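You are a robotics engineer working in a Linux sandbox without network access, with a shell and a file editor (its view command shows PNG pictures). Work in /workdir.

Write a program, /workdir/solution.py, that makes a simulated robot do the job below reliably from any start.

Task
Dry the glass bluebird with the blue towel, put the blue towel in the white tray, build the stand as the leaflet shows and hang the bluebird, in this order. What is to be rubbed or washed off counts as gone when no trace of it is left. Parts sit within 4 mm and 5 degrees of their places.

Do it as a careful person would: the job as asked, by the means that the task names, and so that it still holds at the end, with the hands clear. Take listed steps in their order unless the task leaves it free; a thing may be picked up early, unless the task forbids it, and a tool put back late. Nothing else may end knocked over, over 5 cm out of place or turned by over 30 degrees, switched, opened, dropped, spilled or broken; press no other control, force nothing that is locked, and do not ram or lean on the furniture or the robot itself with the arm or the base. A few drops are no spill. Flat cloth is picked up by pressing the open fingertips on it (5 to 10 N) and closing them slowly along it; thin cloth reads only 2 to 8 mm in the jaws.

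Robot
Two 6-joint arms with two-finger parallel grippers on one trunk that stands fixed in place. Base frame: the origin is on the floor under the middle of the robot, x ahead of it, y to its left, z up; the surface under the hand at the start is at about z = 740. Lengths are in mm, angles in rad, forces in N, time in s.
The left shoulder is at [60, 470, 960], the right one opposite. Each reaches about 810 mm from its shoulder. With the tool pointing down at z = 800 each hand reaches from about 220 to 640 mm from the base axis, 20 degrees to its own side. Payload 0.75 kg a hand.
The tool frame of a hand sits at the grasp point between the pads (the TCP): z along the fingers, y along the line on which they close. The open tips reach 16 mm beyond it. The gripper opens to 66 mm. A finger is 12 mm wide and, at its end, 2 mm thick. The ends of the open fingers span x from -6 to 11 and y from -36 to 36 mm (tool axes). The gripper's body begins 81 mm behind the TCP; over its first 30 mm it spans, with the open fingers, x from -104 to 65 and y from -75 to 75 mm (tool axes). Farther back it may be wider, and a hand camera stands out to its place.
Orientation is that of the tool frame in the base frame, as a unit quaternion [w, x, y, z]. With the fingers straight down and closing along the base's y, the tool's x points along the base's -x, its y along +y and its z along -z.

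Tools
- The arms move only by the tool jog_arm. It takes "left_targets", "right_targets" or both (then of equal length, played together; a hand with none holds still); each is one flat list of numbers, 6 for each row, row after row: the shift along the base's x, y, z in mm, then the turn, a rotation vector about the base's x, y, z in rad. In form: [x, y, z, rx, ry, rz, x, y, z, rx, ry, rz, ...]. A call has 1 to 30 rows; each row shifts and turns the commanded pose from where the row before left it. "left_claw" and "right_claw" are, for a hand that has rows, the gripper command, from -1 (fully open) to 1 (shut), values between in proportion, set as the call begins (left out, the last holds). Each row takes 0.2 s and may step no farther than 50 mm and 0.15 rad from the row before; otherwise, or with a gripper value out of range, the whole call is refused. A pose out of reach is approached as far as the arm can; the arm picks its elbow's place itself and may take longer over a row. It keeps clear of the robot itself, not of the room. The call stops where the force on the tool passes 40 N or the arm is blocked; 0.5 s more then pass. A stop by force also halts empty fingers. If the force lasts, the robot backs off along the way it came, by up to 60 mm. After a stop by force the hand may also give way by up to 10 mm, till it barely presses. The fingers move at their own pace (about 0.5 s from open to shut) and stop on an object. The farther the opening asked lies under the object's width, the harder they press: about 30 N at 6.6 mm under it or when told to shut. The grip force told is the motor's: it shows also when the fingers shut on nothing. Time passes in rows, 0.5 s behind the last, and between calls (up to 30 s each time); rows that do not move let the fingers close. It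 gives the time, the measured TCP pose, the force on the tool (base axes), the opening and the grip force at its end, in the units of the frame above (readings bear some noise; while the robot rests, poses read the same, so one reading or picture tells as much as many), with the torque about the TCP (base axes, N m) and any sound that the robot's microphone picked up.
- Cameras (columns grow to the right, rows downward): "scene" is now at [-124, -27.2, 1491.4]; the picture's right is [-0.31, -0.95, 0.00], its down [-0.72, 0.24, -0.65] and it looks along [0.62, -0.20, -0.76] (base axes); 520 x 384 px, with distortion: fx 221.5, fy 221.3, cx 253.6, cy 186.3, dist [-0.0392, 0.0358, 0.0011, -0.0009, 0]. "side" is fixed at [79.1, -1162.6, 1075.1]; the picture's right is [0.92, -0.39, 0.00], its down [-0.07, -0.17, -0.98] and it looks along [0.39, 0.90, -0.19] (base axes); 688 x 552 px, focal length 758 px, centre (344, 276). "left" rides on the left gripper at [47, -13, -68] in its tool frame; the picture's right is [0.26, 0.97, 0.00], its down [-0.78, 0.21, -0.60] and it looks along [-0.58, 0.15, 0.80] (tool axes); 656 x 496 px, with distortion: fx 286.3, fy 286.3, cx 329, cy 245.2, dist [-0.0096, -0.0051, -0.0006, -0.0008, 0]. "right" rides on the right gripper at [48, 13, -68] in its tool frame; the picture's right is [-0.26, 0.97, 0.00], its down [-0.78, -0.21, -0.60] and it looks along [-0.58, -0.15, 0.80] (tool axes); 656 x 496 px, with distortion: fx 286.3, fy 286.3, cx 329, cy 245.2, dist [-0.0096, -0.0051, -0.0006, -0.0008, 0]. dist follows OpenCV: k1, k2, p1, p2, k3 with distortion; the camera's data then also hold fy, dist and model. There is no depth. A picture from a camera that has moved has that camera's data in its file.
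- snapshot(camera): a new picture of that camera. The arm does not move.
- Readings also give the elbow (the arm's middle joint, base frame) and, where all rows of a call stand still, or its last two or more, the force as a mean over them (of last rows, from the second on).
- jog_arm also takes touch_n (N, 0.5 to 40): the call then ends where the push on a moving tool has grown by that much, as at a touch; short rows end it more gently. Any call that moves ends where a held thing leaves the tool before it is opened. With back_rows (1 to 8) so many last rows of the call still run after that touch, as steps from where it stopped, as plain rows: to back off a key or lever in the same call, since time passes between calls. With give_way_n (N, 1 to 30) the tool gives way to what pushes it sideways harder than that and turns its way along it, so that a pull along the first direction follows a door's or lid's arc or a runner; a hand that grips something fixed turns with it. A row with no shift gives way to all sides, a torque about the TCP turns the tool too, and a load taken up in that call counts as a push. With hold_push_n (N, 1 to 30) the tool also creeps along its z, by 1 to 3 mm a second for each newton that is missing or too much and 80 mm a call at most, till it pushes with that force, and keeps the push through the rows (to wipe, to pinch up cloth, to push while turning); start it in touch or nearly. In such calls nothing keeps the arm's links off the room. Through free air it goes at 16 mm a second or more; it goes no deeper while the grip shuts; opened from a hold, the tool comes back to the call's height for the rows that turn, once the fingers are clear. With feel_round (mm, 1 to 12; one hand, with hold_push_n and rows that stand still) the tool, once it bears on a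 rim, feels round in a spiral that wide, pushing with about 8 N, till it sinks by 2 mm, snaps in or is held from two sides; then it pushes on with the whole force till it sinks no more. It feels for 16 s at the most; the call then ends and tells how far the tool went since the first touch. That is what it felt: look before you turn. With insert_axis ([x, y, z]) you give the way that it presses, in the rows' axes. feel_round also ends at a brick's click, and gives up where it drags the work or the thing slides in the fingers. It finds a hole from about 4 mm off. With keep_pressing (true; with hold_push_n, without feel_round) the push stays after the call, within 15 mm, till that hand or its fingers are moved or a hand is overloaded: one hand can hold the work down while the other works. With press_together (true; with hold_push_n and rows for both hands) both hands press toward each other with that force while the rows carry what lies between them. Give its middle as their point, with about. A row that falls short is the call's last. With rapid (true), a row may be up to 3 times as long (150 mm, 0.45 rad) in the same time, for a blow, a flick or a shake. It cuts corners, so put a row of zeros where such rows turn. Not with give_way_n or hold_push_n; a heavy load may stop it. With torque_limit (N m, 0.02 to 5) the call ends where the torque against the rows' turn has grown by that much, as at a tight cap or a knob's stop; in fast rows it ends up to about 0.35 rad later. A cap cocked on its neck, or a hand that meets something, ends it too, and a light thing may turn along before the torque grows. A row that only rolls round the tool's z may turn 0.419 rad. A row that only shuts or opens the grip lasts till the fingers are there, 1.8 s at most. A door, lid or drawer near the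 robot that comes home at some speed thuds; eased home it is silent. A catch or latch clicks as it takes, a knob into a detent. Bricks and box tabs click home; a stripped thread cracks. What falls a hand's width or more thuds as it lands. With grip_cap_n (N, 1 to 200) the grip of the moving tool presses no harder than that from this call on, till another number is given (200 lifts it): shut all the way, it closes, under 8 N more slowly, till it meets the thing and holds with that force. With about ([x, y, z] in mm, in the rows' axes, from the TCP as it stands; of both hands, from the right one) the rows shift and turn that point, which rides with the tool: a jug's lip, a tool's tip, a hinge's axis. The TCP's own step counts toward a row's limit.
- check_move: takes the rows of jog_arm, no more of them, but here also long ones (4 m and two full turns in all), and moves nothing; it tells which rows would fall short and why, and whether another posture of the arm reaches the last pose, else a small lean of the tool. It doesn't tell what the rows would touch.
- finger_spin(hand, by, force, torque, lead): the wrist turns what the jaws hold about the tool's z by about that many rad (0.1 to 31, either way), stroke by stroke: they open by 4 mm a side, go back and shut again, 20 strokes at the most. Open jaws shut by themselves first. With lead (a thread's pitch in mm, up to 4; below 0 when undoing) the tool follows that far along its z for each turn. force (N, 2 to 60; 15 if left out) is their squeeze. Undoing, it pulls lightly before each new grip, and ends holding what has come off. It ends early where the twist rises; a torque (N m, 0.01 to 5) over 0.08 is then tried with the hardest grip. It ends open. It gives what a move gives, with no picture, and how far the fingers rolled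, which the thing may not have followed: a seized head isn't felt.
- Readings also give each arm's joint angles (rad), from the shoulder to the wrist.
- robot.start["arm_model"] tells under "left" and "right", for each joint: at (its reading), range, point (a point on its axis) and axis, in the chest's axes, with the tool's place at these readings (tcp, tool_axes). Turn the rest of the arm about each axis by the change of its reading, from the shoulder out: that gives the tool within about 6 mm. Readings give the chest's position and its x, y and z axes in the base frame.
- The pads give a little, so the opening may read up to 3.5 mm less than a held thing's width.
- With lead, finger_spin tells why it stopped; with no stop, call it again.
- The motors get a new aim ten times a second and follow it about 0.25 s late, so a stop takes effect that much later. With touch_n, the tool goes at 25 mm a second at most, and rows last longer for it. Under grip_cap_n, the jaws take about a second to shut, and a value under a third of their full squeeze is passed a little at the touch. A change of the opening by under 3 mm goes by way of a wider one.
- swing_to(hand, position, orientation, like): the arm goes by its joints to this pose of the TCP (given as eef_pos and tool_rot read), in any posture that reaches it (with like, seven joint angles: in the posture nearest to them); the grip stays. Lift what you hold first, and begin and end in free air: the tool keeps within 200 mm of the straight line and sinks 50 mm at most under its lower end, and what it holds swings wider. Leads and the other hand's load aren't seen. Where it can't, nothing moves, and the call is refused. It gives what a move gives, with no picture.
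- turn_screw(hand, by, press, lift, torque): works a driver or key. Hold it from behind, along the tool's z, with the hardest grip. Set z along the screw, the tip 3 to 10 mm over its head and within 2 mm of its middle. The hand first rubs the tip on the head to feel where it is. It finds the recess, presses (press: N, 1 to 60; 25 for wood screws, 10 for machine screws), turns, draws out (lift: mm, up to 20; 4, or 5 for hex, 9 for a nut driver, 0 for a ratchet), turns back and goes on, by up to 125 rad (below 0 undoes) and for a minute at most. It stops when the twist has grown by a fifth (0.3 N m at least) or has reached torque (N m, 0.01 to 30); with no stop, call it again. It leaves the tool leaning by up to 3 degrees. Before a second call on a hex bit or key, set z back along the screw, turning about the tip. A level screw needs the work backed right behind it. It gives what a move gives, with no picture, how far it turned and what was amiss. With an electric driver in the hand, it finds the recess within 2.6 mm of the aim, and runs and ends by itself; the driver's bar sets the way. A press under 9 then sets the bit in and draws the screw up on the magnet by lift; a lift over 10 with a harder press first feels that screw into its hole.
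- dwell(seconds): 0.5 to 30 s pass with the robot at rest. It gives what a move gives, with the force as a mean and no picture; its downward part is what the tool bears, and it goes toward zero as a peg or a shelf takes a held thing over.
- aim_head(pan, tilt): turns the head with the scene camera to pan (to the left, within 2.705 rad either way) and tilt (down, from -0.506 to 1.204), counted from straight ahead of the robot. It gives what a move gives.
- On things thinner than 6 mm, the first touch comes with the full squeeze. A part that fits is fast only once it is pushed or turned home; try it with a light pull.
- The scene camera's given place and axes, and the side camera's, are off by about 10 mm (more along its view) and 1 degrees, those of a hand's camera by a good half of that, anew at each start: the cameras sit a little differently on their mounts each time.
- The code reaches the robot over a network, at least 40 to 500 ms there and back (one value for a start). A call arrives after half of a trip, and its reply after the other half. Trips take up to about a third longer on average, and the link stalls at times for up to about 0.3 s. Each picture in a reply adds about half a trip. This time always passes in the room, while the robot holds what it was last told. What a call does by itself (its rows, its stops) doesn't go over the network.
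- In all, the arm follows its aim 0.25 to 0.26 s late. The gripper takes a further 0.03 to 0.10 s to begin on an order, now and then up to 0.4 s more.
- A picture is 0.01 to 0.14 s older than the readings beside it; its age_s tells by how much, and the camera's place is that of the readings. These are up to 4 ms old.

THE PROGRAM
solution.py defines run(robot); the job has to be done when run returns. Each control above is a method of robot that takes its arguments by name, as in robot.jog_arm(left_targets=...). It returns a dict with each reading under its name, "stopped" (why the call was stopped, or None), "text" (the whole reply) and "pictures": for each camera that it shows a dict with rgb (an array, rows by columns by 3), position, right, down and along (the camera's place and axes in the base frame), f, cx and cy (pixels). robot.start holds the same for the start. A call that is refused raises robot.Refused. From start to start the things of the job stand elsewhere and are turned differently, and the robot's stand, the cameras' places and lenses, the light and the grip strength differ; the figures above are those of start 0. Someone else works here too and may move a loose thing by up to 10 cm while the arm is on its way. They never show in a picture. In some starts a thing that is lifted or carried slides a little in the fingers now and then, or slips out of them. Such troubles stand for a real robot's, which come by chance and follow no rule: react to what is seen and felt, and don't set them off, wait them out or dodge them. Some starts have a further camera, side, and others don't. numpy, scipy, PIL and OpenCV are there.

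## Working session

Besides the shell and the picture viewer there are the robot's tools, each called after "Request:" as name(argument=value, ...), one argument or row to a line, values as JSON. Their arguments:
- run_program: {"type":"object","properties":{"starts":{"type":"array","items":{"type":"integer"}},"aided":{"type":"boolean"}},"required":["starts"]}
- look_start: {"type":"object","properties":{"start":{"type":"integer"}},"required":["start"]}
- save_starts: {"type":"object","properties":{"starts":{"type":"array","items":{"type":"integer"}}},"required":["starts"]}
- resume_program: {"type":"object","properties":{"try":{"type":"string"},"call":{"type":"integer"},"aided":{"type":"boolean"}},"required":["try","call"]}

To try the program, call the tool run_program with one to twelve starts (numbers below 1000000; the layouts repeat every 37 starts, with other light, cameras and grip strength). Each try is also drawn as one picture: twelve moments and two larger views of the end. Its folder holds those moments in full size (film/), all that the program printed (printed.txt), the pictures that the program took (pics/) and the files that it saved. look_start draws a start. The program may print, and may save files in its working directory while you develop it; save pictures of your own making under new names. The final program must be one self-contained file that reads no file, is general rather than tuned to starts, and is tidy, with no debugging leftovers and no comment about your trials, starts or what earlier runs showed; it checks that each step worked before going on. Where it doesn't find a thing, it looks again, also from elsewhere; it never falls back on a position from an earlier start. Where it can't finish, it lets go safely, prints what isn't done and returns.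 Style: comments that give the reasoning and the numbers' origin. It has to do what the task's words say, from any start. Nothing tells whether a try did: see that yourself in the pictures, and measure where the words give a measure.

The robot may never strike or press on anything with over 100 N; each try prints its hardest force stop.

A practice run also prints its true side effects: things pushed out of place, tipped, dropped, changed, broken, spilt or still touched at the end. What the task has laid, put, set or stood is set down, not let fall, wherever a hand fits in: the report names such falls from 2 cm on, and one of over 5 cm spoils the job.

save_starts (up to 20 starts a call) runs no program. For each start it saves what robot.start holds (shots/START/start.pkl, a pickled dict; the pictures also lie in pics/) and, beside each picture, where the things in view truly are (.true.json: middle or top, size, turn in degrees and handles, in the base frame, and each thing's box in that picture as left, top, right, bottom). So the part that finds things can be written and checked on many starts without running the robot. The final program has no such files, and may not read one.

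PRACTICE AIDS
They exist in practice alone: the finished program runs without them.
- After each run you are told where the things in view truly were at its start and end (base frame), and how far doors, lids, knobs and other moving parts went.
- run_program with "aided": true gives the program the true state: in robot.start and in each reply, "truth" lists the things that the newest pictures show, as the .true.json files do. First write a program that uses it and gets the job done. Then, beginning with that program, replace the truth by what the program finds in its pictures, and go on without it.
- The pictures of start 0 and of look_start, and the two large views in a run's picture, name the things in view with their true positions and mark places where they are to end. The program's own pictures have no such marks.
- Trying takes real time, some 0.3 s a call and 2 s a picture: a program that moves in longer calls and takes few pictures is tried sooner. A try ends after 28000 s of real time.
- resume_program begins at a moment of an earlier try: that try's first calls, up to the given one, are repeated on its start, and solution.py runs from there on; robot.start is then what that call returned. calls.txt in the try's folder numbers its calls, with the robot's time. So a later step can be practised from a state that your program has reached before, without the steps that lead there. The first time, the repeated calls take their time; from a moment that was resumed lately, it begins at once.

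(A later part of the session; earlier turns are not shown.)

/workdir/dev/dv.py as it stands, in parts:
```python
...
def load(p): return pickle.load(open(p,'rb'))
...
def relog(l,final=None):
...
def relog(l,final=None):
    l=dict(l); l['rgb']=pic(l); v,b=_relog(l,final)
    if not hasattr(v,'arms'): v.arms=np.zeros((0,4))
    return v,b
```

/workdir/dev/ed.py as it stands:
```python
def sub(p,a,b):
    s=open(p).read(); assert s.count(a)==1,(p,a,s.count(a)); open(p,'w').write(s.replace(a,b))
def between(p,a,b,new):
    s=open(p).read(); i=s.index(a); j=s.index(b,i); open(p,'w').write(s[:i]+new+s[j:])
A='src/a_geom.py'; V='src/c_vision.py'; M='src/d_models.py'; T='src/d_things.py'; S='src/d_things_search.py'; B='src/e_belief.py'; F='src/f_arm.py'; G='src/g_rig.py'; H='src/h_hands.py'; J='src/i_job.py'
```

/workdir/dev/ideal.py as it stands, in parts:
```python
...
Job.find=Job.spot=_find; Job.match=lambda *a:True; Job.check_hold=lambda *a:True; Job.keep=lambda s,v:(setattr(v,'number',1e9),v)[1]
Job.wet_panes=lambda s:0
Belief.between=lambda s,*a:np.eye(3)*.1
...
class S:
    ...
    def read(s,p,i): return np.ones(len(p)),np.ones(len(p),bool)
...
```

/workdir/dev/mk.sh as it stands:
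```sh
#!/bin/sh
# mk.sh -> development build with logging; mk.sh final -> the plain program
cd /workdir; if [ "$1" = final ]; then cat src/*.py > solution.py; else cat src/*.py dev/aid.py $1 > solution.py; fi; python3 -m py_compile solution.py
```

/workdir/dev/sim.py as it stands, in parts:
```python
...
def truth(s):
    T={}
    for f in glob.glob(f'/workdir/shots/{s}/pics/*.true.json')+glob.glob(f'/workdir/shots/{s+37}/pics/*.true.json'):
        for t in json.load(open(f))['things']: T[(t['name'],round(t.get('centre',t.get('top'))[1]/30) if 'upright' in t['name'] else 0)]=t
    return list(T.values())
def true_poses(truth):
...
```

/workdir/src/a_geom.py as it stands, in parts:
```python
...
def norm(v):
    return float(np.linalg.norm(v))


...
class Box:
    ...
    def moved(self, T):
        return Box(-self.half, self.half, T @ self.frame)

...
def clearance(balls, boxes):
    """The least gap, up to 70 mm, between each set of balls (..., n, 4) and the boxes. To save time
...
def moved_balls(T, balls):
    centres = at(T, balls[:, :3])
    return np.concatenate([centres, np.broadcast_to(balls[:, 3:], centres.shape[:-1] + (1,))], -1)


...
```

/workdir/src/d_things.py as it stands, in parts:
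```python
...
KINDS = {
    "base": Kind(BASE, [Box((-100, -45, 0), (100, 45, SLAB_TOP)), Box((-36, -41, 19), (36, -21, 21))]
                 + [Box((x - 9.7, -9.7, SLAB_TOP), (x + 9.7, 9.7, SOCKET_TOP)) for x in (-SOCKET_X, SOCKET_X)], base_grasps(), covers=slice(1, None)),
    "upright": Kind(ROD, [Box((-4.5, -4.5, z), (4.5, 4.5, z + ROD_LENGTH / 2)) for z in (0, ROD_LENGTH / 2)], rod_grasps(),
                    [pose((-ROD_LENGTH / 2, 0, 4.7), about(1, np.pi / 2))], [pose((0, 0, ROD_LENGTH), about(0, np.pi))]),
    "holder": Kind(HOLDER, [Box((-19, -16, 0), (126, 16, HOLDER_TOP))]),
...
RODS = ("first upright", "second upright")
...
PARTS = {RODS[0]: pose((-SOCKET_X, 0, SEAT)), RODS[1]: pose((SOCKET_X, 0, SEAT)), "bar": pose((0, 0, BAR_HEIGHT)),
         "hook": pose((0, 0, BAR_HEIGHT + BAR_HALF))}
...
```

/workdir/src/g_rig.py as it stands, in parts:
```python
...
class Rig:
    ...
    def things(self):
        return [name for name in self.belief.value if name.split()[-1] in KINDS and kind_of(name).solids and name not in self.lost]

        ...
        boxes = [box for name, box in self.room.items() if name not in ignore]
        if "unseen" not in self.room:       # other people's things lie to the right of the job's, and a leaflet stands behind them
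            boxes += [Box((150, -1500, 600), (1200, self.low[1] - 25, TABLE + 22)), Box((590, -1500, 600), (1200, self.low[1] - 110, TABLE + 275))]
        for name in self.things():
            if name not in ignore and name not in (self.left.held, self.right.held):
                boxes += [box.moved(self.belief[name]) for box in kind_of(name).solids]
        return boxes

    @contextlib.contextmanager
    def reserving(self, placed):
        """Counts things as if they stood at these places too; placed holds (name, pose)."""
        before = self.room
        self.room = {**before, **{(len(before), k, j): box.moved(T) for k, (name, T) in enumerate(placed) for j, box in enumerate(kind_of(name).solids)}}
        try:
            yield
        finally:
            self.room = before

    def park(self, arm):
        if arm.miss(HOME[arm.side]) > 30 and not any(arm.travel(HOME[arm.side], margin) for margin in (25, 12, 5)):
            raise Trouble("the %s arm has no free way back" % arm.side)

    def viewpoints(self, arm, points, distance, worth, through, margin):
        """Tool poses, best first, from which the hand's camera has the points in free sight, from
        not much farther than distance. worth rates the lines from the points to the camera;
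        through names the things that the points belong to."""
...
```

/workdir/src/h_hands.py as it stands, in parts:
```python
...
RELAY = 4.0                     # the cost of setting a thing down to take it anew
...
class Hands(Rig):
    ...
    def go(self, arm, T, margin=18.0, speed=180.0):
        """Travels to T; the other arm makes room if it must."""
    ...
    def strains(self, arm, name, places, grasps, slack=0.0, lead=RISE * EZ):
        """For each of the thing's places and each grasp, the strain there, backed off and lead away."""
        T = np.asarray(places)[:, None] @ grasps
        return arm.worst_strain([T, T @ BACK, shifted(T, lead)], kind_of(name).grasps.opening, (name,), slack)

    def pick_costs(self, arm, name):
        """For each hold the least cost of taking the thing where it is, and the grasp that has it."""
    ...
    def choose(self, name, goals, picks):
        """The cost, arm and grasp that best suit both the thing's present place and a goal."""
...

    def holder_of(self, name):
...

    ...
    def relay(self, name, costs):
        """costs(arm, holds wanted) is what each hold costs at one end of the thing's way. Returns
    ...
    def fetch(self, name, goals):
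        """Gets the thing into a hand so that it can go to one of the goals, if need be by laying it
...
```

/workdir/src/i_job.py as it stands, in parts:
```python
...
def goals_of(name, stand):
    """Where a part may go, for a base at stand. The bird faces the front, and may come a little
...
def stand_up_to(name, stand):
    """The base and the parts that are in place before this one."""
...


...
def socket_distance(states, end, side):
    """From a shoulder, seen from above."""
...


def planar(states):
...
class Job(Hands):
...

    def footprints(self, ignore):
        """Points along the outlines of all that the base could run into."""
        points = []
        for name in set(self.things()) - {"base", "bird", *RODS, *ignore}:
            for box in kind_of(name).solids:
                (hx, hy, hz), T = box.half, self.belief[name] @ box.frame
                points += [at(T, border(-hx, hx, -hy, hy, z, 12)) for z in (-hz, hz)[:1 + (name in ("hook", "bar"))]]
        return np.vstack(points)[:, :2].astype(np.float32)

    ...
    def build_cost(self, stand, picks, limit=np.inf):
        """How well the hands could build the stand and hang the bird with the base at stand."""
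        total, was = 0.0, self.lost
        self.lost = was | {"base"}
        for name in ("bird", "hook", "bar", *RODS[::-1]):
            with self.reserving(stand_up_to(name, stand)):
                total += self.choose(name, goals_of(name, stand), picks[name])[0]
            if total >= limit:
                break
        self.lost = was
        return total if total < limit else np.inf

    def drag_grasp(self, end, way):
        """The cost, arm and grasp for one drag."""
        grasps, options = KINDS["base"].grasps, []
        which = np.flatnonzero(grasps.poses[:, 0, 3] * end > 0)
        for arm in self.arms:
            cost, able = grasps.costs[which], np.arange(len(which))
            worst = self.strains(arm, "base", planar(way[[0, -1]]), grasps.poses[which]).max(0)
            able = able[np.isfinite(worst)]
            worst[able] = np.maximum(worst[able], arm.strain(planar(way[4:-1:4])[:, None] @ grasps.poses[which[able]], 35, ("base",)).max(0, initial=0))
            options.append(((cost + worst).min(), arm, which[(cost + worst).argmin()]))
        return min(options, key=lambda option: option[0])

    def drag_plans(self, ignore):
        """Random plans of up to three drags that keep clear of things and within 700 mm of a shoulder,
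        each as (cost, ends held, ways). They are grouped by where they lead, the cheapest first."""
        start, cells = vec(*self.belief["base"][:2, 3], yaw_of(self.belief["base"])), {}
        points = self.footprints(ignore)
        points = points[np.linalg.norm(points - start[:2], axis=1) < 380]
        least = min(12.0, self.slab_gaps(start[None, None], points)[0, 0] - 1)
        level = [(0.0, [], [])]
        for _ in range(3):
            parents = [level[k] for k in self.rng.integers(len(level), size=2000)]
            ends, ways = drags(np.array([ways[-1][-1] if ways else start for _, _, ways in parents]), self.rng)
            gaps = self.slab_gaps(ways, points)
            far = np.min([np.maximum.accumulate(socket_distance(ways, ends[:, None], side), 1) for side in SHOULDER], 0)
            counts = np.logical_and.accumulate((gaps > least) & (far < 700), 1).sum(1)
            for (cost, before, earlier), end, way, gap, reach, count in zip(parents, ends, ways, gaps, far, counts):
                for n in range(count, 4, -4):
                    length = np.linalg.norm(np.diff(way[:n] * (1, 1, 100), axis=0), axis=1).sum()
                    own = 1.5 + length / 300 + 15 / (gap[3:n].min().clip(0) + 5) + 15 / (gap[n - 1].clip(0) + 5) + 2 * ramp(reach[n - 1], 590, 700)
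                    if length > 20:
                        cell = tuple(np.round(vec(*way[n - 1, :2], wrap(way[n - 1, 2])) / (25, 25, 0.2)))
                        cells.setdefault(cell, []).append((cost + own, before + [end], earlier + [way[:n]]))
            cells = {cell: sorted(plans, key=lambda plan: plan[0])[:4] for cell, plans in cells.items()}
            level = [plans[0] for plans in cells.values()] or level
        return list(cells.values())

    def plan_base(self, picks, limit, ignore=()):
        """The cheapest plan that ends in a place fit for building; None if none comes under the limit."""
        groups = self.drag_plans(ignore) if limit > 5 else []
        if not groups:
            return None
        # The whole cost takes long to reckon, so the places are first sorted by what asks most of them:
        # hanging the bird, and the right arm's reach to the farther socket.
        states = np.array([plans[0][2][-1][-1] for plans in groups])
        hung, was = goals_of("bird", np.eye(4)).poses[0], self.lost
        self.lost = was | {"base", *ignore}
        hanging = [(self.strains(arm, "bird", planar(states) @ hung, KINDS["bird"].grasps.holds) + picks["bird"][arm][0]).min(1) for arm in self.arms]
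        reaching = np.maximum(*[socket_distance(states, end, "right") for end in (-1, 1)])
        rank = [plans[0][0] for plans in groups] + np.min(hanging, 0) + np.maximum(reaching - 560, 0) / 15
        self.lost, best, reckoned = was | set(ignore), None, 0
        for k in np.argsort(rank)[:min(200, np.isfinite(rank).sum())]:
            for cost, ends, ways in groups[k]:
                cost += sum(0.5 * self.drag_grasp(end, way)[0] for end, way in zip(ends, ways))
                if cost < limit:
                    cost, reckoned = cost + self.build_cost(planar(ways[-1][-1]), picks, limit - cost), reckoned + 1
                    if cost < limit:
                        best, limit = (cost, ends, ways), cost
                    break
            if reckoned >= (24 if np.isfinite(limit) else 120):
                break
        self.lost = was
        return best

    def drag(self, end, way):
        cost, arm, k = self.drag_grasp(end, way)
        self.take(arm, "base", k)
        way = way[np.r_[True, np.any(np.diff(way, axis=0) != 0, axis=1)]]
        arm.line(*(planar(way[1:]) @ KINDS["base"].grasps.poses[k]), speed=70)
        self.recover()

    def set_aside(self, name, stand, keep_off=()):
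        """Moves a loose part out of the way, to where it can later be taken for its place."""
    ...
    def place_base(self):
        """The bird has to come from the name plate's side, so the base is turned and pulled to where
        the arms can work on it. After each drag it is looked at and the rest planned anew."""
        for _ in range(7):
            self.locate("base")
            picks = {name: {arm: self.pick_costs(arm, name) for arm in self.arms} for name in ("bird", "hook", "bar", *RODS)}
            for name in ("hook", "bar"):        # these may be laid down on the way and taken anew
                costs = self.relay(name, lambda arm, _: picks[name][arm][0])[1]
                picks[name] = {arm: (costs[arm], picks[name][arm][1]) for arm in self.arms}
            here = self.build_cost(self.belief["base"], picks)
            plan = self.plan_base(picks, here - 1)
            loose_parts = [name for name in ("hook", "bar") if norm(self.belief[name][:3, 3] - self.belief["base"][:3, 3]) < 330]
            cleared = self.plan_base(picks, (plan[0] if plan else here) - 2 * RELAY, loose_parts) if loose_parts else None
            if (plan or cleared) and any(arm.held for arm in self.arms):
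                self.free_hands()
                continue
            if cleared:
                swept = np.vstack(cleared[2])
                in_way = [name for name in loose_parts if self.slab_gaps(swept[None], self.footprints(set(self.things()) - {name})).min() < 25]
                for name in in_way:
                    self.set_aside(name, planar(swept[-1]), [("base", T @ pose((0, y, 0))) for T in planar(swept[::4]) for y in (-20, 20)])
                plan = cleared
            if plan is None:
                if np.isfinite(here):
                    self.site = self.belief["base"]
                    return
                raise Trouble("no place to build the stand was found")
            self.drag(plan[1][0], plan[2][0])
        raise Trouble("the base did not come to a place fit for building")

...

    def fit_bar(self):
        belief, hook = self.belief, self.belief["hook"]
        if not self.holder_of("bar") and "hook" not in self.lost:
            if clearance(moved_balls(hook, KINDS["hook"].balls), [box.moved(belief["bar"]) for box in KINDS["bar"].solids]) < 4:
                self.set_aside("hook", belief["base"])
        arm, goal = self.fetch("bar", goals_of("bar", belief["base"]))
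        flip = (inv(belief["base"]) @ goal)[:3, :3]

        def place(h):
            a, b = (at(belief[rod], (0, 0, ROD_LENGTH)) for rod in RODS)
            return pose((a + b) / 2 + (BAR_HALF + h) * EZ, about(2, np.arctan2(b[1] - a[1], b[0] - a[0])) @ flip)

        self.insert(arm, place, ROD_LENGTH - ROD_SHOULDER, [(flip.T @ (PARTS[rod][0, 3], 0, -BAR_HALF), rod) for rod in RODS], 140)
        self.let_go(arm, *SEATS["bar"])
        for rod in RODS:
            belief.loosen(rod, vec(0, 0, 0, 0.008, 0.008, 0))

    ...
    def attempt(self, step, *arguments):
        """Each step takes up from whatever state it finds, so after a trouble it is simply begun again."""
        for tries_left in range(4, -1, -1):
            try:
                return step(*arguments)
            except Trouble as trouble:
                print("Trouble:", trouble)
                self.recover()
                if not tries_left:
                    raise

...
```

```bash
cd /workdir && cat > /tmp/e2.py <<'E'
exec(open('dev/ed.py').read())
sub(G,'''    def park(self, arm):''','''    @contextlib.contextmanager
    def without(self, *names):
        """Counts things as if they had been taken away."""
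        before, self.lost = self.lost, self.lost | set(names)
        try:
            yield
        finally:
            self.lost = before

    def park(self, arm):''')
between(J,'''        total, was = 0.0, self.lost''','''    def drag_grasp''','''        total = 0.0
        for name in ("bird", "hook", "bar", *RODS[::-1]):
            with self.without("base"), self.reserving(stand_up_to(name, stand)):
                total += self.choose(name, goals_of(name, stand), picks[name])[0]
            if total >= limit:
                return np.inf
        return total

''')
sub(J,'''    def footprints(self, ignore):''','''    def footprints(self, *ignore):''')
sub(J,'''    def drag_plans(self, ignore):''','''    def drag_plans(self):''')
sub(J,'''points = self.footprints(ignore)''','''points = self.footprints()''')
sub(J,'''self.footprints(set(self.things()) - {name})''','''self.footprints(*set(self.things()) - {name})''')
between(J,'''    def plan_base(self, picks''','''    def drag(self''','''    def plan_base(self, picks, limit):
        """The cheapest plan that ends in a place fit for building; None if none comes under the limit."""
        groups = self.drag_plans() if limit > 5 else []
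        if not groups:
            return None
        # The whole cost takes long to reckon, so the places are first sorted by what asks most of them:
        # hanging the bird, and the right arm's reach to the farther socket.
        states = np.array([plans[0][2][-1][-1] for plans in groups])
        hung = planar(states) @ goals_of("bird", np.eye(4)).poses[0]
        with self.without("base"):
            hanging = [(self.strains(arm, "bird", hung, KINDS["bird"].grasps.holds) + picks["bird"][arm][0]).min(1) for arm in self.arms]
        reaching = np.maximum(*[socket_distance(states, end, "right") for end in (-1, 1)])
        rank = [plans[0][0] for plans in groups] + np.min(hanging, 0) + np.maximum(reaching - 560, 0) / 15
        best, reckoned = None, 0
        for k in np.argsort(rank)[:min(200, np.isfinite(rank).sum())]:
            for cost, ends, ways in groups[k]:
                cost += sum(0.5 * self.drag_grasp(end, way)[0] for end, way in zip(ends, ways))
                if cost < limit:
                    cost, reckoned = cost + self.build_cost(planar(ways[-1][-1]), picks, limit - cost), reckoned + 1
                    if cost < limit:
                        best, limit = (cost, ends, ways), cost
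                    break
            if reckoned >= (24 if np.isfinite(limit) else 120):
                break
        return best

    def part_picks(self, name):
        """What each hold of a part costs each arm. The hook and the bar may be laid down on the way
        and taken anew, and the hook is moved first if it hinders the bar."""
        with self.without(*["hook"] * (name == "bar")):
            picks = {arm: self.pick_costs(arm, name) for arm in self.arms}
        if name not in ("hook", "bar"):
            return picks
        costs = self.relay(name, lambda arm, _: picks[arm][0])[1]
        return {arm: (costs[arm], picks[arm][1]) for arm in self.arms}

''')
between(J,'''            picks = {name: {arm: self.pick_costs(arm, name)''','''            if (plan or cleared) and any''','''            picks = {name: self.part_picks(name) for name in ("bird", *PARTS)}
            here = self.build_cost(self.belief["base"], picks)
            plan = self.plan_base(picks, here - 1)
            loose_parts = [name for name in ("hook", "bar") if norm(self.belief[name][:3, 3] - self.belief["base"][:3, 3]) < 330]
            with self.without(*loose_parts):
                cleared = self.plan_base(picks, (plan[0] if plan else here) - 2 * RELAY) if loose_parts else None
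''')
between(J,'''    def fit_bar(self):''','''        arm, goal = self.fetch("bar"''','''    def hook_hinders(self):
        """Whether the hook lies against the bar, or where the fingers have to go."""
        def least_cost():
            return min(self.pick_costs(arm, "bar")[0].min() for arm in self.arms)

        with self.without("hook"):
            unhindered = least_cost()
        gap = clearance(moved_balls(self.belief["hook"], KINDS["hook"].balls), [box.moved(self.belief["bar"]) for box in KINDS["bar"].solids])
        return gap < 4 or least_cost() > unhindered + RELAY

    def fit_bar(self):
        belief = self.belief
        if not self.holder_of("bar") and "hook" not in self.lost and self.hook_hinders():
            self.set_aside("hook", belief["base"])
''')
sub(J,"for tries_left in range(4, -1, -1):","for tries_left in range(7, -1, -1):")
E
python /tmp/e2.py && (python dev/ideal.py 2 6 27 19 > /tmp/i1.txt 2>&1 & python dev/ideal.py 34 36 8 1 > /tmp/i2.txt 2>&1; wait; cat /tmp/i1.txt /tmp/i2.txt; grep -h "choose bar" dev/ideal/{2,6,27,34,36}.txt)
```

```text
== layout 2
Traceback (most recent call last):
  File "/workdir/dev/ideal.py", line 59, in <module>
    try: _run(None)
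         ~~~~^^^^^^
  File "SRC", line 2556, in run
  File "SRC", line 2533, in attempt
  File "<string>", line 51, in g
  File "SRC", line 2395, in place_base
  File "<string>", line 51, in g
  File "SRC", line 2359, in drag
  File "<string>", line 51, in g
  File "/workdir/dev/ideal.py", line 35, in take
    G=kind_of(name).grasps; s.robot.width=G.widths[G.hold[k]]; _take(s,arm,name,k)
                                                               ~~~~~^^^^^^^^^^^^^^
  File "SRC", line 2016, in take
  File "SRC", line 1658, in edge_fit
  File "<string>", line 16, in fit
  File "SRC", line 1164, in fit
  File "SRC", line 1199, in __init__
  File "SRC", line 544, in visible_outline
AttributeError: 'V' object has no attribute 'pixel'
   clock 149 cpu 12 takes Ltowel Rtowel Rbase stand (544,-86;87)
== layout 6
Traceback (most recent call last):
  File "/workdir/dev/ideal.py", line 59, in <module>
    try: _run(None)
         ~~~~^^^^^^
  File "SRC", line 2556, in run
  File "SRC", line 2533, in attempt
  File "<string>", line 51, in g
  File "SRC", line 2395, in place_base
  File "<string>", line 51, in g
  File "SRC", line 2359, in drag
  File "<string>", line 51, in g
  File "/workdir/dev/ideal.py", line 35, in take
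    G=kind_of(name).grasps; s.robot.width=G.widths[G.hold[k]]; _take(s,arm,name,k)
                                                               ~~~~~^^^^^^^^^^^^^^
  File "SRC", line 2016, in take
  File "SRC", line 1658, in edge_fit
  File "<string>", line 16, in fit
  File "SRC", line 1164, in fit
  File "SRC", line 1199, in __init__
  File "SRC", line 544, in visible_outline
AttributeError: 'V' object has no attribute 'pixel'
   clock 186 cpu 18 takes Ltowel Rtowel Rbase stand (562,15;51)
== layout 27
Traceback (most recent call last):
  File "/workdir/dev/ideal.py", line 59, in <module>
    try: _run(None)
         ~~~~^^^^^^
  File "SRC", line 2556, in run
  File "SRC", line 2533, in attempt
  File "<string>", line 51, in g
  File "SRC", line 2395, in place_base
  File "<string>", line 51, in g
  File "SRC", line 2359, in drag
  File "<string>", line 51, in g
  File "/workdir/dev/ideal.py", line 35, in take
    G=kind_of(name).grasps; s.robot.width=G.widths[G.hold[k]]; _take(s,arm,name,k)
                                                               ~~~~~^^^^^^^^^^^^^^
  File "SRC", line 2016, in take
  File "SRC", line 1658, in edge_fit
  File "<string>", line 16, in fit
  File "SRC", line 1164, in fit
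  File "SRC", line 1199, in __init__
  File "SRC", line 544, in visible_outline
AttributeError: 'V' object has no attribute 'pixel'
   clock 184 cpu 15 takes Ltowel Rtowel Rbase stand (571,39;-68)
== layout 19
Traceback (most recent call last):
  File "/workdir/dev/ideal.py", line 59, in <module>
    try: _run(None)
         ~~~~^^^^^^
  File "SRC", line 2556, in run
  File "SRC", line 2533, in attempt
  File "<string>", line 51, in g
  File "SRC", line 2395, in place_base
  File "<string>", line 51, in g
  File "SRC", line 2359, in drag
  File "<string>", line 51, in g
  File "/workdir/dev/ideal.py", line 35, in take
    G=kind_of(name).grasps; s.robot.width=G.widths[G.hold[k]]; _take(s,arm,name,k)
                                                               ~~~~~^^^^^^^^^^^^^^
  File "SRC", line 2016, in take
  File "SRC", line 1658, in edge_fit
  File "<string>", line 16, in fit
  File "SRC", line 1164, in fit
  File "SRC", line 1199, in __init__
  File "SRC", line 544, in visible_outline
AttributeError: 'V' object has no attribute 'pixel'
   clock 163 cpu 11 takes Ltowel Rtowel Lbase stand (505,70;-70)
== layout 34
Traceback (most recent call last):
  File "/workdir/dev/ideal.py", line 59, in <module>
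    try: _run(None)
         ~~~~^^^^^^
  File "SRC", line 2556, in run
  File "SRC", line 2533, in attempt
  File "<string>", line 51, in g
  File "SRC", line 2395, in place_base
  File "<string>", line 51, in g
  File "SRC", line 2359, in drag
  File "<string>", line 51, in g
  File "/workdir/dev/ideal.py", line 35, in take
    G=kind_of(name).grasps; s.robot.width=G.widths[G.hold[k]]; _take(s,arm,name,k)
                                                               ~~~~~^^^^^^^^^^^^^^
  File "SRC", line 2016, in take
  File "SRC", line 1658, in edge_fit
  File "<string>", line 16, in fit
  File "SRC", line 1164, in fit
  File "SRC", line 1199, in __init__
  File "SRC", line 544, in visible_outline
AttributeError: 'V' object has no attribute 'pixel'
   clock 164 cpu 72 takes Ltowel Rtowel Rbase stand (562,-83;74)
== layout 36
Traceback (most recent call last):
  File "/workdir/dev/ideal.py", line 59, in <module>
    try: _run(None)
         ~~~~^^^^^^
  File "SRC", line 2556, in run
  File "SRC", line 2533, in attempt
  File "<string>", line 51, in g
  File "SRC", line 2395, in place_base
  File "<string>", line 51, in g
  File "SRC", line 2359, in drag
  File "<string>", line 51, in g
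  File "/workdir/dev/ideal.py", line 35, in take
    G=kind_of(name).grasps; s.robot.width=G.widths[G.hold[k]]; _take(s,arm,name,k)
                                                               ~~~~~^^^^^^^^^^^^^^
  File "SRC", line 2016, in take
  File "SRC", line 1658, in edge_fit
  File "<string>", line 16, in fit
  File "SRC", line 1164, in fit
  File "SRC", line 1199, in __init__
  File "SRC", line 544, in visible_outline
AttributeError: 'V' object has no attribute 'pixel'
   clock 162 cpu 31 takes Ltowel Rtowel Rbase stand (583,-119;94)
== layout 8
Trouble: no place to build the stand was found
Trouble: no place to build the stand was found
Trouble: no place to build the stand was found
Trouble: no place to build the stand was found
Trouble: no place to build the stand was found
Trouble: no place to build the stand was found
Trouble: no place to build the stand was found
Trouble: no place to build the stand was found
Not done: set the base ready; fit the first upright; fit the second upright; fit the bar; fit the hook; hang the bluebird.
   clock 190 cpu 256 takes Ltowel Rtowel stand (498,-12;115)
== layout 1
Traceback (most recent call last):
  File "/workdir/dev/ideal.py", line 59, in <module>
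    try: _run(None)
         ~~~~^^^^^^
  File "SRC", line 2556, in run
  File "SRC", line 2533, in attempt
  File "<string>", line 51, in g
  File "SRC", line 2395, in place_base
  File "<string>", line 51, in g
  File "SRC", line 2359, in drag
  File "<string>", line 51, in g
  File "/workdir/dev/ideal.py", line 35, in take
    G=kind_of(name).grasps; s.robot.width=G.widths[G.hold[k]]; _take(s,arm,name,k)
                                                               ~~~~~^^^^^^^^^^^^^^
  File "SRC", line 2016, in take
  File "SRC", line 1658, in edge_fit
  File "<string>", line 16, in fit
  File "SRC", line 1164, in fit
  File "SRC", line 1199, in __init__
  File "SRC", line 544, in visible_outline
AttributeError: 'V' object has no attribute 'pixel'
   clock 182 cpu 16 takes Ltowel Rtowel Lbase stand (584,0;102)
```

```bash
cd /workdir && python - <<'E'
exec(open('dev/ed.py').read())
sub('dev/ideal.py',"Job.wet_panes=lambda s:0","Job.wet_panes=lambda s:0; Job.edge_fit=lambda *a:type('F',(),dict(count=0,share=0,logs=[]))()")
E
python - <<'E'
exec(open('/workdir/dev/sim.py').read())
L=load('/workdir/runs/017_start82/log.pkl'); v,b=relog(L[55])
T=true_poses(truth(8))
for n in ('hook','bar','holder','leaflet','tray'): print(n,'\n',b[n][:3],'\n',T[n][:3])
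E
grep -n "relay\|plan_base\|spot_hook" runs/017_start82/trace.txt; (python dev/ideal.py 2 6 27 19 > /tmp/i1.txt 2>&1 & python dev/ideal.py 34 36 1 > /tmp/i2.txt 2>&1; wait; cat /tmp/i1.txt /tmp/i2.txt; grep -h "choose bar" dev/ideal/{2,6,27,34,36}.txt)
```

```text
hook 
 [[  -0.89    0.38   -0.25  584.24]
 [  -0.46   -0.78    0.44 -237.26]
 [  -0.03    0.5     0.86  758.27]] 
 [[  -0.9     0.37   -0.23  585.46]
 [  -0.44   -0.76    0.48 -242.24]
 [   0.      0.53    0.85  756.39]]
bar 
 [[   0.1    -0.99   -0.    664.41]
 [   0.99    0.1    -0.   -368.3 ]
 [   0.     -0.      1.    748.  ]] 
 [[   0.1    -0.99    0.    663.  ]
 [   0.99    0.1     0.   -372.  ]
 [   0.      0.      1.    748.  ]]
holder 
 [[   0.      1.     -0.    545.06]
 [  -1.      0.      0.   -225.52]
 [   0.      0.      1.    740.01]] 
 [[   0.    1.    0.  545.]
 [  -1.    0.    0. -230.]
 [   0.    0.    1.  740.]]
leaflet 
 [[ -0.09   1.     0.   653.99]
 [ -1.    -0.09  -0.    44.68]
 [ -0.    -0.     1.   740.02]] 
 [[  0.   1.   0. 616.]
 [ -1.   0.   0. -50.]
 [  0.   0.   1. 740.]]
tray 
 [[  -0.44   -0.9    -0.    377.19]
 [   0.9    -0.44    0.   -303.55]
 [  -0.     -0.      1.    740.07]] 
 [[  -0.44   -0.9     0.    377.  ]
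 [   0.9    -0.44    0.   -306.  ]
 [   0.      0.      1.    740.  ]]
22:   46  13   spot_hook .
41:  142  18     relay towel . -> <G50:5.7,.> 2s
77:  237  27   relay hook . -> <G77:10.2,.> 1s
78:  237  27   relay bar . -> <G106:9.3,.> 1s
79:  237  27   plan_base . inf -> <19.29,.,.> 5s
80:  237  27   plan_base . 11.29 . -> . 4s
94:  293  31   relay hook . -> <G70:10.4,.> 1s
95:  293  31   relay bar . -> <G104:9.3,.> 1s
96:  293  31   plan_base . 15.12 -> . 4s
97:  293  31   plan_base . 8.12 . -> . 3s
343:  699  95     relay bar . -> <G0:99.0,.> 0s
== layout 2
   clock 557 cpu 34 takes Ltowel Rtowel Rbase Rfirst Rsecond Rhook Rbar Rhook Rhook Lbird stand (371,-123;175)
== layout 6
   clock 567 cpu 116 takes Ltowel Rtowel Rbase Lbase Rfirst Rsecond Rbar Rhook Lbird stand (406,-21;160)
== layout 27
   clock 515 cpu 41 takes Ltowel Rtowel Rbase Rfirst Rsecond Rbar Rhook Lbird stand (501,-38;-109)
== layout 19
   clock 536 cpu 30 takes Ltowel Rtowel Lbase Rfirst Rsecond Rhook Rbar Rhook Lbird stand (431,25;-109)
== layout 34
   clock 497 cpu 90 takes Ltowel Rtowel Rbase Rfirst Rsecond Rbar Rhook Lbird stand (404,-141;179)
== layout 36
   clock 510 cpu 52 takes Ltowel Rtowel Rbase Rfirst Rsecond Rbar Rhook Lbird stand (416,-177;-178)
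== layout 1
   clock 535 cpu 42 takes Ltowel Rtowel Lbase Rfirst Rsecond Rbar Rhook Lbird stand (413,3;-179)
  323   0   choose bar <5.28,R,2418> at [ 7.7 -3.9  9.2] way [-0.4  0.2 -0.9] close [0.4 0.9 0.1] slant 0.42
  369   0   choose bar <2.62,R,5858> at [-10.1   0.    8. ] way [ 0.6  0.  -0.8] close [ 0. -1.  0.] slant 0.00
  334   0   choose bar <7.68,R,1710> at [ 5.5 -5.5 13.2] way [-0.5  0.4 -0.7] close [-0.5 -0.8 -0.1] slant 0.57
  310   0   choose bar <2.81,R,5887> at [-4.5  0.  12.1] way [ 0.6  0.  -0.8] close [0. 1. 0.] slant 0.00
  314   0   choose bar <2.43,R,4466> at [-5.9  0.  10.8] way [ 0.2  0.  -1. ] close [ 0. -1.  0.] slant 0.00
```

```bash
cd /workdir && sh dev/mk.sh && python -c "import ast;ast.parse(open('solution.py').read())"
```

```text
(no output)
```

Request:
run_program(
  starts=[113,119,134,43,64,73,53,62,46,48,50,52],
)

```text
start 113: the program ran to its end; ended at 434 s after 136 calls; force stops 0; side effects: none; picture: runs/018_start113/film.png
truly, at the start (base frame, mm): blue towel middle [333.0, 0.0, 748.0], its own corners [[266.0, 81.0, 746.0], [266.0, -82.0, 750.0], [405.0, -71.0, 748.0], [405.0, 71.0, 755.0]], 83% lying open; glass bluebird middle [441.0, 170.0, 787.0], turned -90.0 degrees; dish top [377.0, -290.0, 744.0], turned -96.0 degrees; slate stand base middle [544.0, -86.0, 757.0], turned 87.0 degrees; brass upright middle [545.0, -230.0, 847.0], turned -90.0 degrees; brass upright middle [545.0, -280.0, 847.0], turned -90.0 degrees; oak cross bar middle [714.0, -411.0, 748.0], turned -115.0 degrees; brass hook middle [768.0, -353.0, 757.0], turned 163.0 degrees; mailer left inner wall middle [390.0, -733.0, 741.0], turned to 0.0 degrees (shut 90.0, open 0.0); mailer left wall top middle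 [390.0, -773.0, 741.0], turned to 0.0 degrees (shut 90.0, open 0.0); mailer left front ear middle [294.0, -829.0, 741.0], turned to -0.0 degrees (shut 90.0, open 0.0); mailer left outer wall middle [390.0, -814.0, 741.0], turned to -0.0 degrees (shut 90.0, open 0.0); heart case middle [325.0, -605.0, 748.0], turned -90.0 degrees; wax pot middle [420.0, -605.0, 748.0], turned -90.0 degrees; mailer left back ear middle [485.0, -829.0, 741.0], turned to 0.0 degrees (shut 90.0, open 0.0); mailer front wall middle [293.0, -950.0, 741.0], turned to -0.0 degrees (shut 90.0, open 0.0)
truly, at the end (base frame, mm): blue towel middle [370.0, -302.0, 760.0], its own corners [[350.0, -356.0, 805.0], [425.0, -348.0, 769.0], [434.0, -272.0, 770.0], [347.0, -234.0, 782.0]], 34% lying open; glass bluebird middle [441.0, 170.0, 787.0], turned -90.0 degrees; dish top [377.0, -290.0, 744.0], turned -96.0 degrees; slate stand base middle [544.0, -86.0, 757.0], turned 87.0 degrees; brass upright middle [545.0, -230.0, 847.0], turned -90.0 degrees; brass upright middle [545.0, -280.0, 847.0], turned -90.0 degrees; oak cross bar middle [714.0, -411.0, 748.0], turned -115.0 degrees; brass hook middle [768.0, -353.0, 757.0], turned 163.0 degrees; heart case middle [325.0, -605.0, 748.0], turned -90.0 degrees; wax pot middle [420.0, -605.0, 748.0], turned -90.0 degrees; mailer left inner wall middle [390.0, -733.0, 741.0], turned to 0.0 degrees (shut 90.0, open 0.0); buffer middle [510.0, -605.0, 748.0], turned -90.0 degrees; mailer left wall top middle [390.0, -773.0, 741.0], turned to 0.0 degrees (shut 90.0, open 0.0); mailer left front ear middle [294.0, -829.0, 741.0], turned to -0.0 degrees (shut 90.0, open 0.0); mailer left outer wall middle [390.0, -814.0, 741.0], turned to -0.0 degrees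 (shut 90.0, open 0.0); white tray middle [377.0, -290.0, 752.0], turned -96.0 degrees
truly, parts that move: mailer left inner wall turns from 90 (shut) to 0 (open) degrees: 0 at the start, 0 to 0 on the way, 0 at the end; mailer left wall top turns from 90 (shut) to 0 (open) degrees: 0 at the start, 0 to 0 on the way, 0 at the end; mailer left front ear turns from 90 (shut) to 0 (open) degrees: -0 at the start, -0 to -0 on the way, -0 at the end; mailer left outer wall turns from 90 (shut) to 0 (open) degrees: -0 at the start, -0 to -0 on the way, -0 at the end; mailer left back ear turns from 90 (shut) to 0 (open) degrees: 0 at the start, 0 to 0 on the way, 0 at the end; mailer front wall turns from 90 (shut) to 0 (open) degrees: -0 at the start, -0 to -0 on the way, -0 at the end
Trouble: the towel is not where it was
Trouble: no place to build the stand was found
Trouble: no place to build the stand was found
Trouble: no place to build the stand was found
Trouble: no place to build the stand was found
Trouble: no place to build the stand was found
Trouble: no place to build the stand was found
Trouble: no place to build the stand was found
Trouble: no place to build the stand was found
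Not done: set the base ready; fit the first upright; fit the second upright; fit the bar; fit the hook; hang the bluebird.
clock 434.1 looks 37

start 119: the program ran to its end; ended at 735 s after 368 calls; force stops 0; side effects: none; picture: runs/018_start119/film.png
truly, at the start (base frame, mm): blue towel middle [333.0, 0.0, 748.0], its own corners [[266.0, 81.0, 746.0], [266.0, -82.0, 750.0], [405.0, -70.0, 748.0], [405.0, 71.0, 755.0]], 83% lying open; glass bluebird middle [441.0, 170.0, 787.0], turned -90.0 degrees; dish top [378.0, -306.0, 744.0], turned 116.0 degrees; slate stand base middle [498.0, -11.0, 757.0], turned 115.0 degrees; brass upright middle [545.0, -230.0, 847.0], turned -90.0 degrees; brass upright middle [545.0, -280.0, 847.0], turned -90.0 degrees; oak cross bar middle [663.0, -372.0, 748.0], turned 84.0 degrees; brass hook middle [579.0, -229.0, 746.0], turned -154.0 degrees; mailer left inner wall middle [390.0, -733.0, 741.0], turned to 0.0 degrees (shut 90.0, open 0.0); mailer left wall top middle [390.0, -773.0, 741.0], turned to 0.0 degrees (shut 90.0, open 0.0); heart case middle [325.0, -605.0, 748.0], turned -90.0 degrees; mailer left front ear middle [295.0, -828.0, 741.0], turned to -0.0 degrees (shut 90.0, open 0.0); mailer left outer wall middle [390.0, -814.0, 741.0], turned to -0.0 degrees (shut 90.0, open 0.0); wax pot middle [420.0, -605.0, 748.0], turned -90.0 degrees; mailer left back ear middle [485.0, -828.0, 741.0], turned to 0.0 degrees (shut 90.0, open 0.0); buffer middle [510.0, -605.0, 748.0], turned -90.0 degrees
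truly, at the end (base frame, mm): blue towel middle [385.0, -294.0, 760.0], its own corners [[428.0, -236.0, 778.0], [343.0, -263.0, 770.0], [381.0, -356.0, 770.0], [453.0, -317.0, 751.0]], 29% lying open; glass bluebird middle [433.0, -34.0, 867.0], turned 167.0 degrees; dish top [378.0, -305.0, 744.0], turned 116.0 degrees; slate stand base middle [423.0, -66.0, 757.0], turned 168.0 degrees; brass upright middle [350.0, -50.0, 847.0], turned -56.0 degrees; brass upright middle [496.0, -80.0, 847.0], turned -145.0 degrees; oak cross bar middle [424.0, -64.0, 938.0], turned -12.0 degrees; brass hook middle [428.0, -46.0, 943.0], turned 168.0 degrees; heart case middle [325.0, -605.0, 748.0], turned -90.0 degrees; wax pot middle [420.0, -605.0, 748.0], turned -90.0 degrees; mailer left inner wall middle [390.0, -733.0, 741.0], turned to 0.0 degrees (shut 90.0, open 0.0); buffer middle [510.0, -605.0, 748.0], turned -90.0 degrees; mailer left wall top middle [390.0, -773.0, 741.0], turned to 0.0 degrees (shut 90.0, open 0.0); white tray middle [378.0, -305.0, 752.0], turned 116.0 degrees; mailer left front ear middle [295.0, -828.0, 741.0], turned to -0.0 degrees (shut 90.0, open 0.0); mailer left outer wall middle [390.0, -814.0, 741.0], turned to -0.0 degrees (shut 90.0, open 0.0)
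truly, parts that move: mailer left inner wall turns from 90 (shut) to 0 (open) degrees: 0 at the start, 0 to 0 on the way, 0 at the end; mailer left wall top turns from 90 (shut) to 0 (open) degrees: 0 at the start, 0 to 0 on the way, 0 at the end; mailer left front ear turns from 90 (shut) to 0 (open) degrees: -0 at the start, -0 to -0 on the way, -0 at the end; mailer left outer wall turns from 90 (shut) to 0 (open) degrees: -0 at the start, -0 to -0 on the way, -0 at the end; mailer left back ear turns from 90 (shut) to 0 (open) degrees: 0 at the start, 0 to 0 on the way, 0 at the end; mailer left lid wing turns from 90 (shut) to 0 (open) degrees: 0 at the start, 0 to 0 on the way, 0 at the end; light switch rocker turns from -7 (shut) to 7 (open) degrees: 7 at the start, 7 to 7 on the way, 7 at the end
Trouble: the towel hangs over the tray's rim
clock 734.5 looks 103

start 134: the program ran to its end; ended at 1137 s after 453 calls; force stops 0; side effects: none; picture: runs/018_start134/film.png
truly, at the start (base frame, mm): blue towel middle [383.0, 150.0, 748.0], its own corners [[316.0, 231.0, 746.0], [316.0, 68.0, 750.0], [455.0, 80.0, 748.0], [455.0, 221.0, 755.0]], 83% lying open; glass bluebird middle [491.0, 320.0, 787.0], turned -90.0 degrees; dish top [385.0, -97.0, 744.0], turned -93.0 degrees; slate stand base middle [597.0, 97.0, 757.0], turned -98.0 degrees; brass upright middle [595.0, -80.0, 847.0], turned -90.0 degrees; brass upright middle [595.0, -130.0, 847.0], turned -90.0 degrees; oak cross bar middle [610.0, -271.0, 748.0], turned 167.0 degrees; brass hook middle [421.0, 34.0, 746.0], turned -88.0 degrees; mailer left wall top middle [440.0, -623.0, 741.0], turned to 0.0 degrees (shut 90.0, open 0.0); mailer left front ear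 middle [345.0, -678.0, 741.0], turned to -0.0 degrees (shut 90.0, open 0.0); mailer left outer wall middle [440.0, -664.0, 741.0], turned to -0.0 degrees (shut 90.0, open 0.0); mailer left inner wall middle [440.0, -583.0, 741.0], turned to 0.0 degrees (shut 90.0, open 0.0); mailer left back ear middle [535.0, -678.0, 741.0], turned to 0.0 degrees (shut 90.0, open 0.0); heart case middle [375.0, -455.0, 748.0], turned -90.0 degrees; mailer front wall middle [344.0, -800.0, 741.0], turned to -0.0 degrees (shut 90.0, open 0.0); mailer middle [440.0, -800.0, 741.0], turned -90.0 degrees
truly, at the end (base frame, mm): blue towel middle [386.0, -83.0, 757.0], its own corners [[430.0, -159.0, 761.0], [450.0, -45.0, 766.0], [330.0, -29.0, 787.0], [340.0, -126.0, 753.0]], 44% lying open; glass bluebird middle [307.0, 94.0, 763.0], turned 96.0 degrees; dish top [385.0, -97.0, 744.0], turned -93.0 degrees; slate stand base middle [346.0, 139.0, 757.0], turned -83.0 degrees; brass upright middle [355.0, 64.0, 847.0], turned -51.0 degrees; brass upright middle [337.0, 213.0, 847.0], turned -68.0 degrees; oak cross bar middle [346.0, 139.0, 938.0], turned -83.0 degrees; brass hook middle [328.0, 137.0, 944.0], turned -83.0 degrees; heart case middle [375.0, -455.0, 748.0], turned -90.0 degrees; mailer left front ear middle [345.0, -678.0, 741.0], turned to -0.0 degrees (shut 90.0, open 0.0); mailer left inner wall middle [440.0, -583.0, 741.0], turned to 0.0 degrees (shut 90.0, open 0.0); mailer left wall top middle [440.0, -623.0, 741.0], turned to 0.0 degrees (shut 90.0, open 0.0); mailer left outer wall middle [440.0, -664.0, 741.0], turned to -0.0 degrees (shut 90.0, open 0.0); wax pot middle [470.0, -455.0, 748.0], turned -90.0 degrees; mailer front wall middle [344.0, -800.0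, 741.0], turned to -0.0 degrees (shut 90.0, open 0.0); mailer left back ear middle [535.0, -678.0, 741.0], turned to 0.0 degrees (shut 90.0, open 0.0)
truly, parts that move: mailer left wall top turns from 90 (shut) to 0 (open) degrees: 0 at the start, 0 to 0 on the way, 0 at the end; mailer left front ear turns from 90 (shut) to 0 (open) degrees: -0 at the start, -0 to -0 on the way, -0 at the end; mailer left outer wall turns from 90 (shut) to 0 (open) degrees: -0 at the start, -0 to -0 on the way, -0 at the end; mailer left inner wall turns from 90 (shut) to 0 (open) degrees: 0 at the start, 0 to 0 on the way, 0 at the end; mailer left back ear turns from 90 (shut) to 0 (open) degrees: 0 at the start, 0 to 0 on the way, 0 at the end; mailer front wall turns from 90 (shut) to 0 (open) degrees: -0 at the start, -0 to -0 on the way, -0 at the end; mailer left lid wing turns from 90 (shut) to 0 (open) degrees: 0 at the start, 0 to 0 on the way, 0 at the end; mailer lid turns from 90 (shut) to 0 (open) degrees: -0 at the start, -0 to -0 on the way, -0 at the end
Trouble: the bird slipped out of the left hand
Trouble: no hand can get a fitting hold of the bird
Trouble: no hand can get a fitting hold of the bird
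Trouble: no hand can get a fitting hold of the bird
Trouble: no hand can get a fitting hold of the bird
Trouble: no hand can get a fitting hold of the bird
Trouble: no hand can get a fitting hold of the bird
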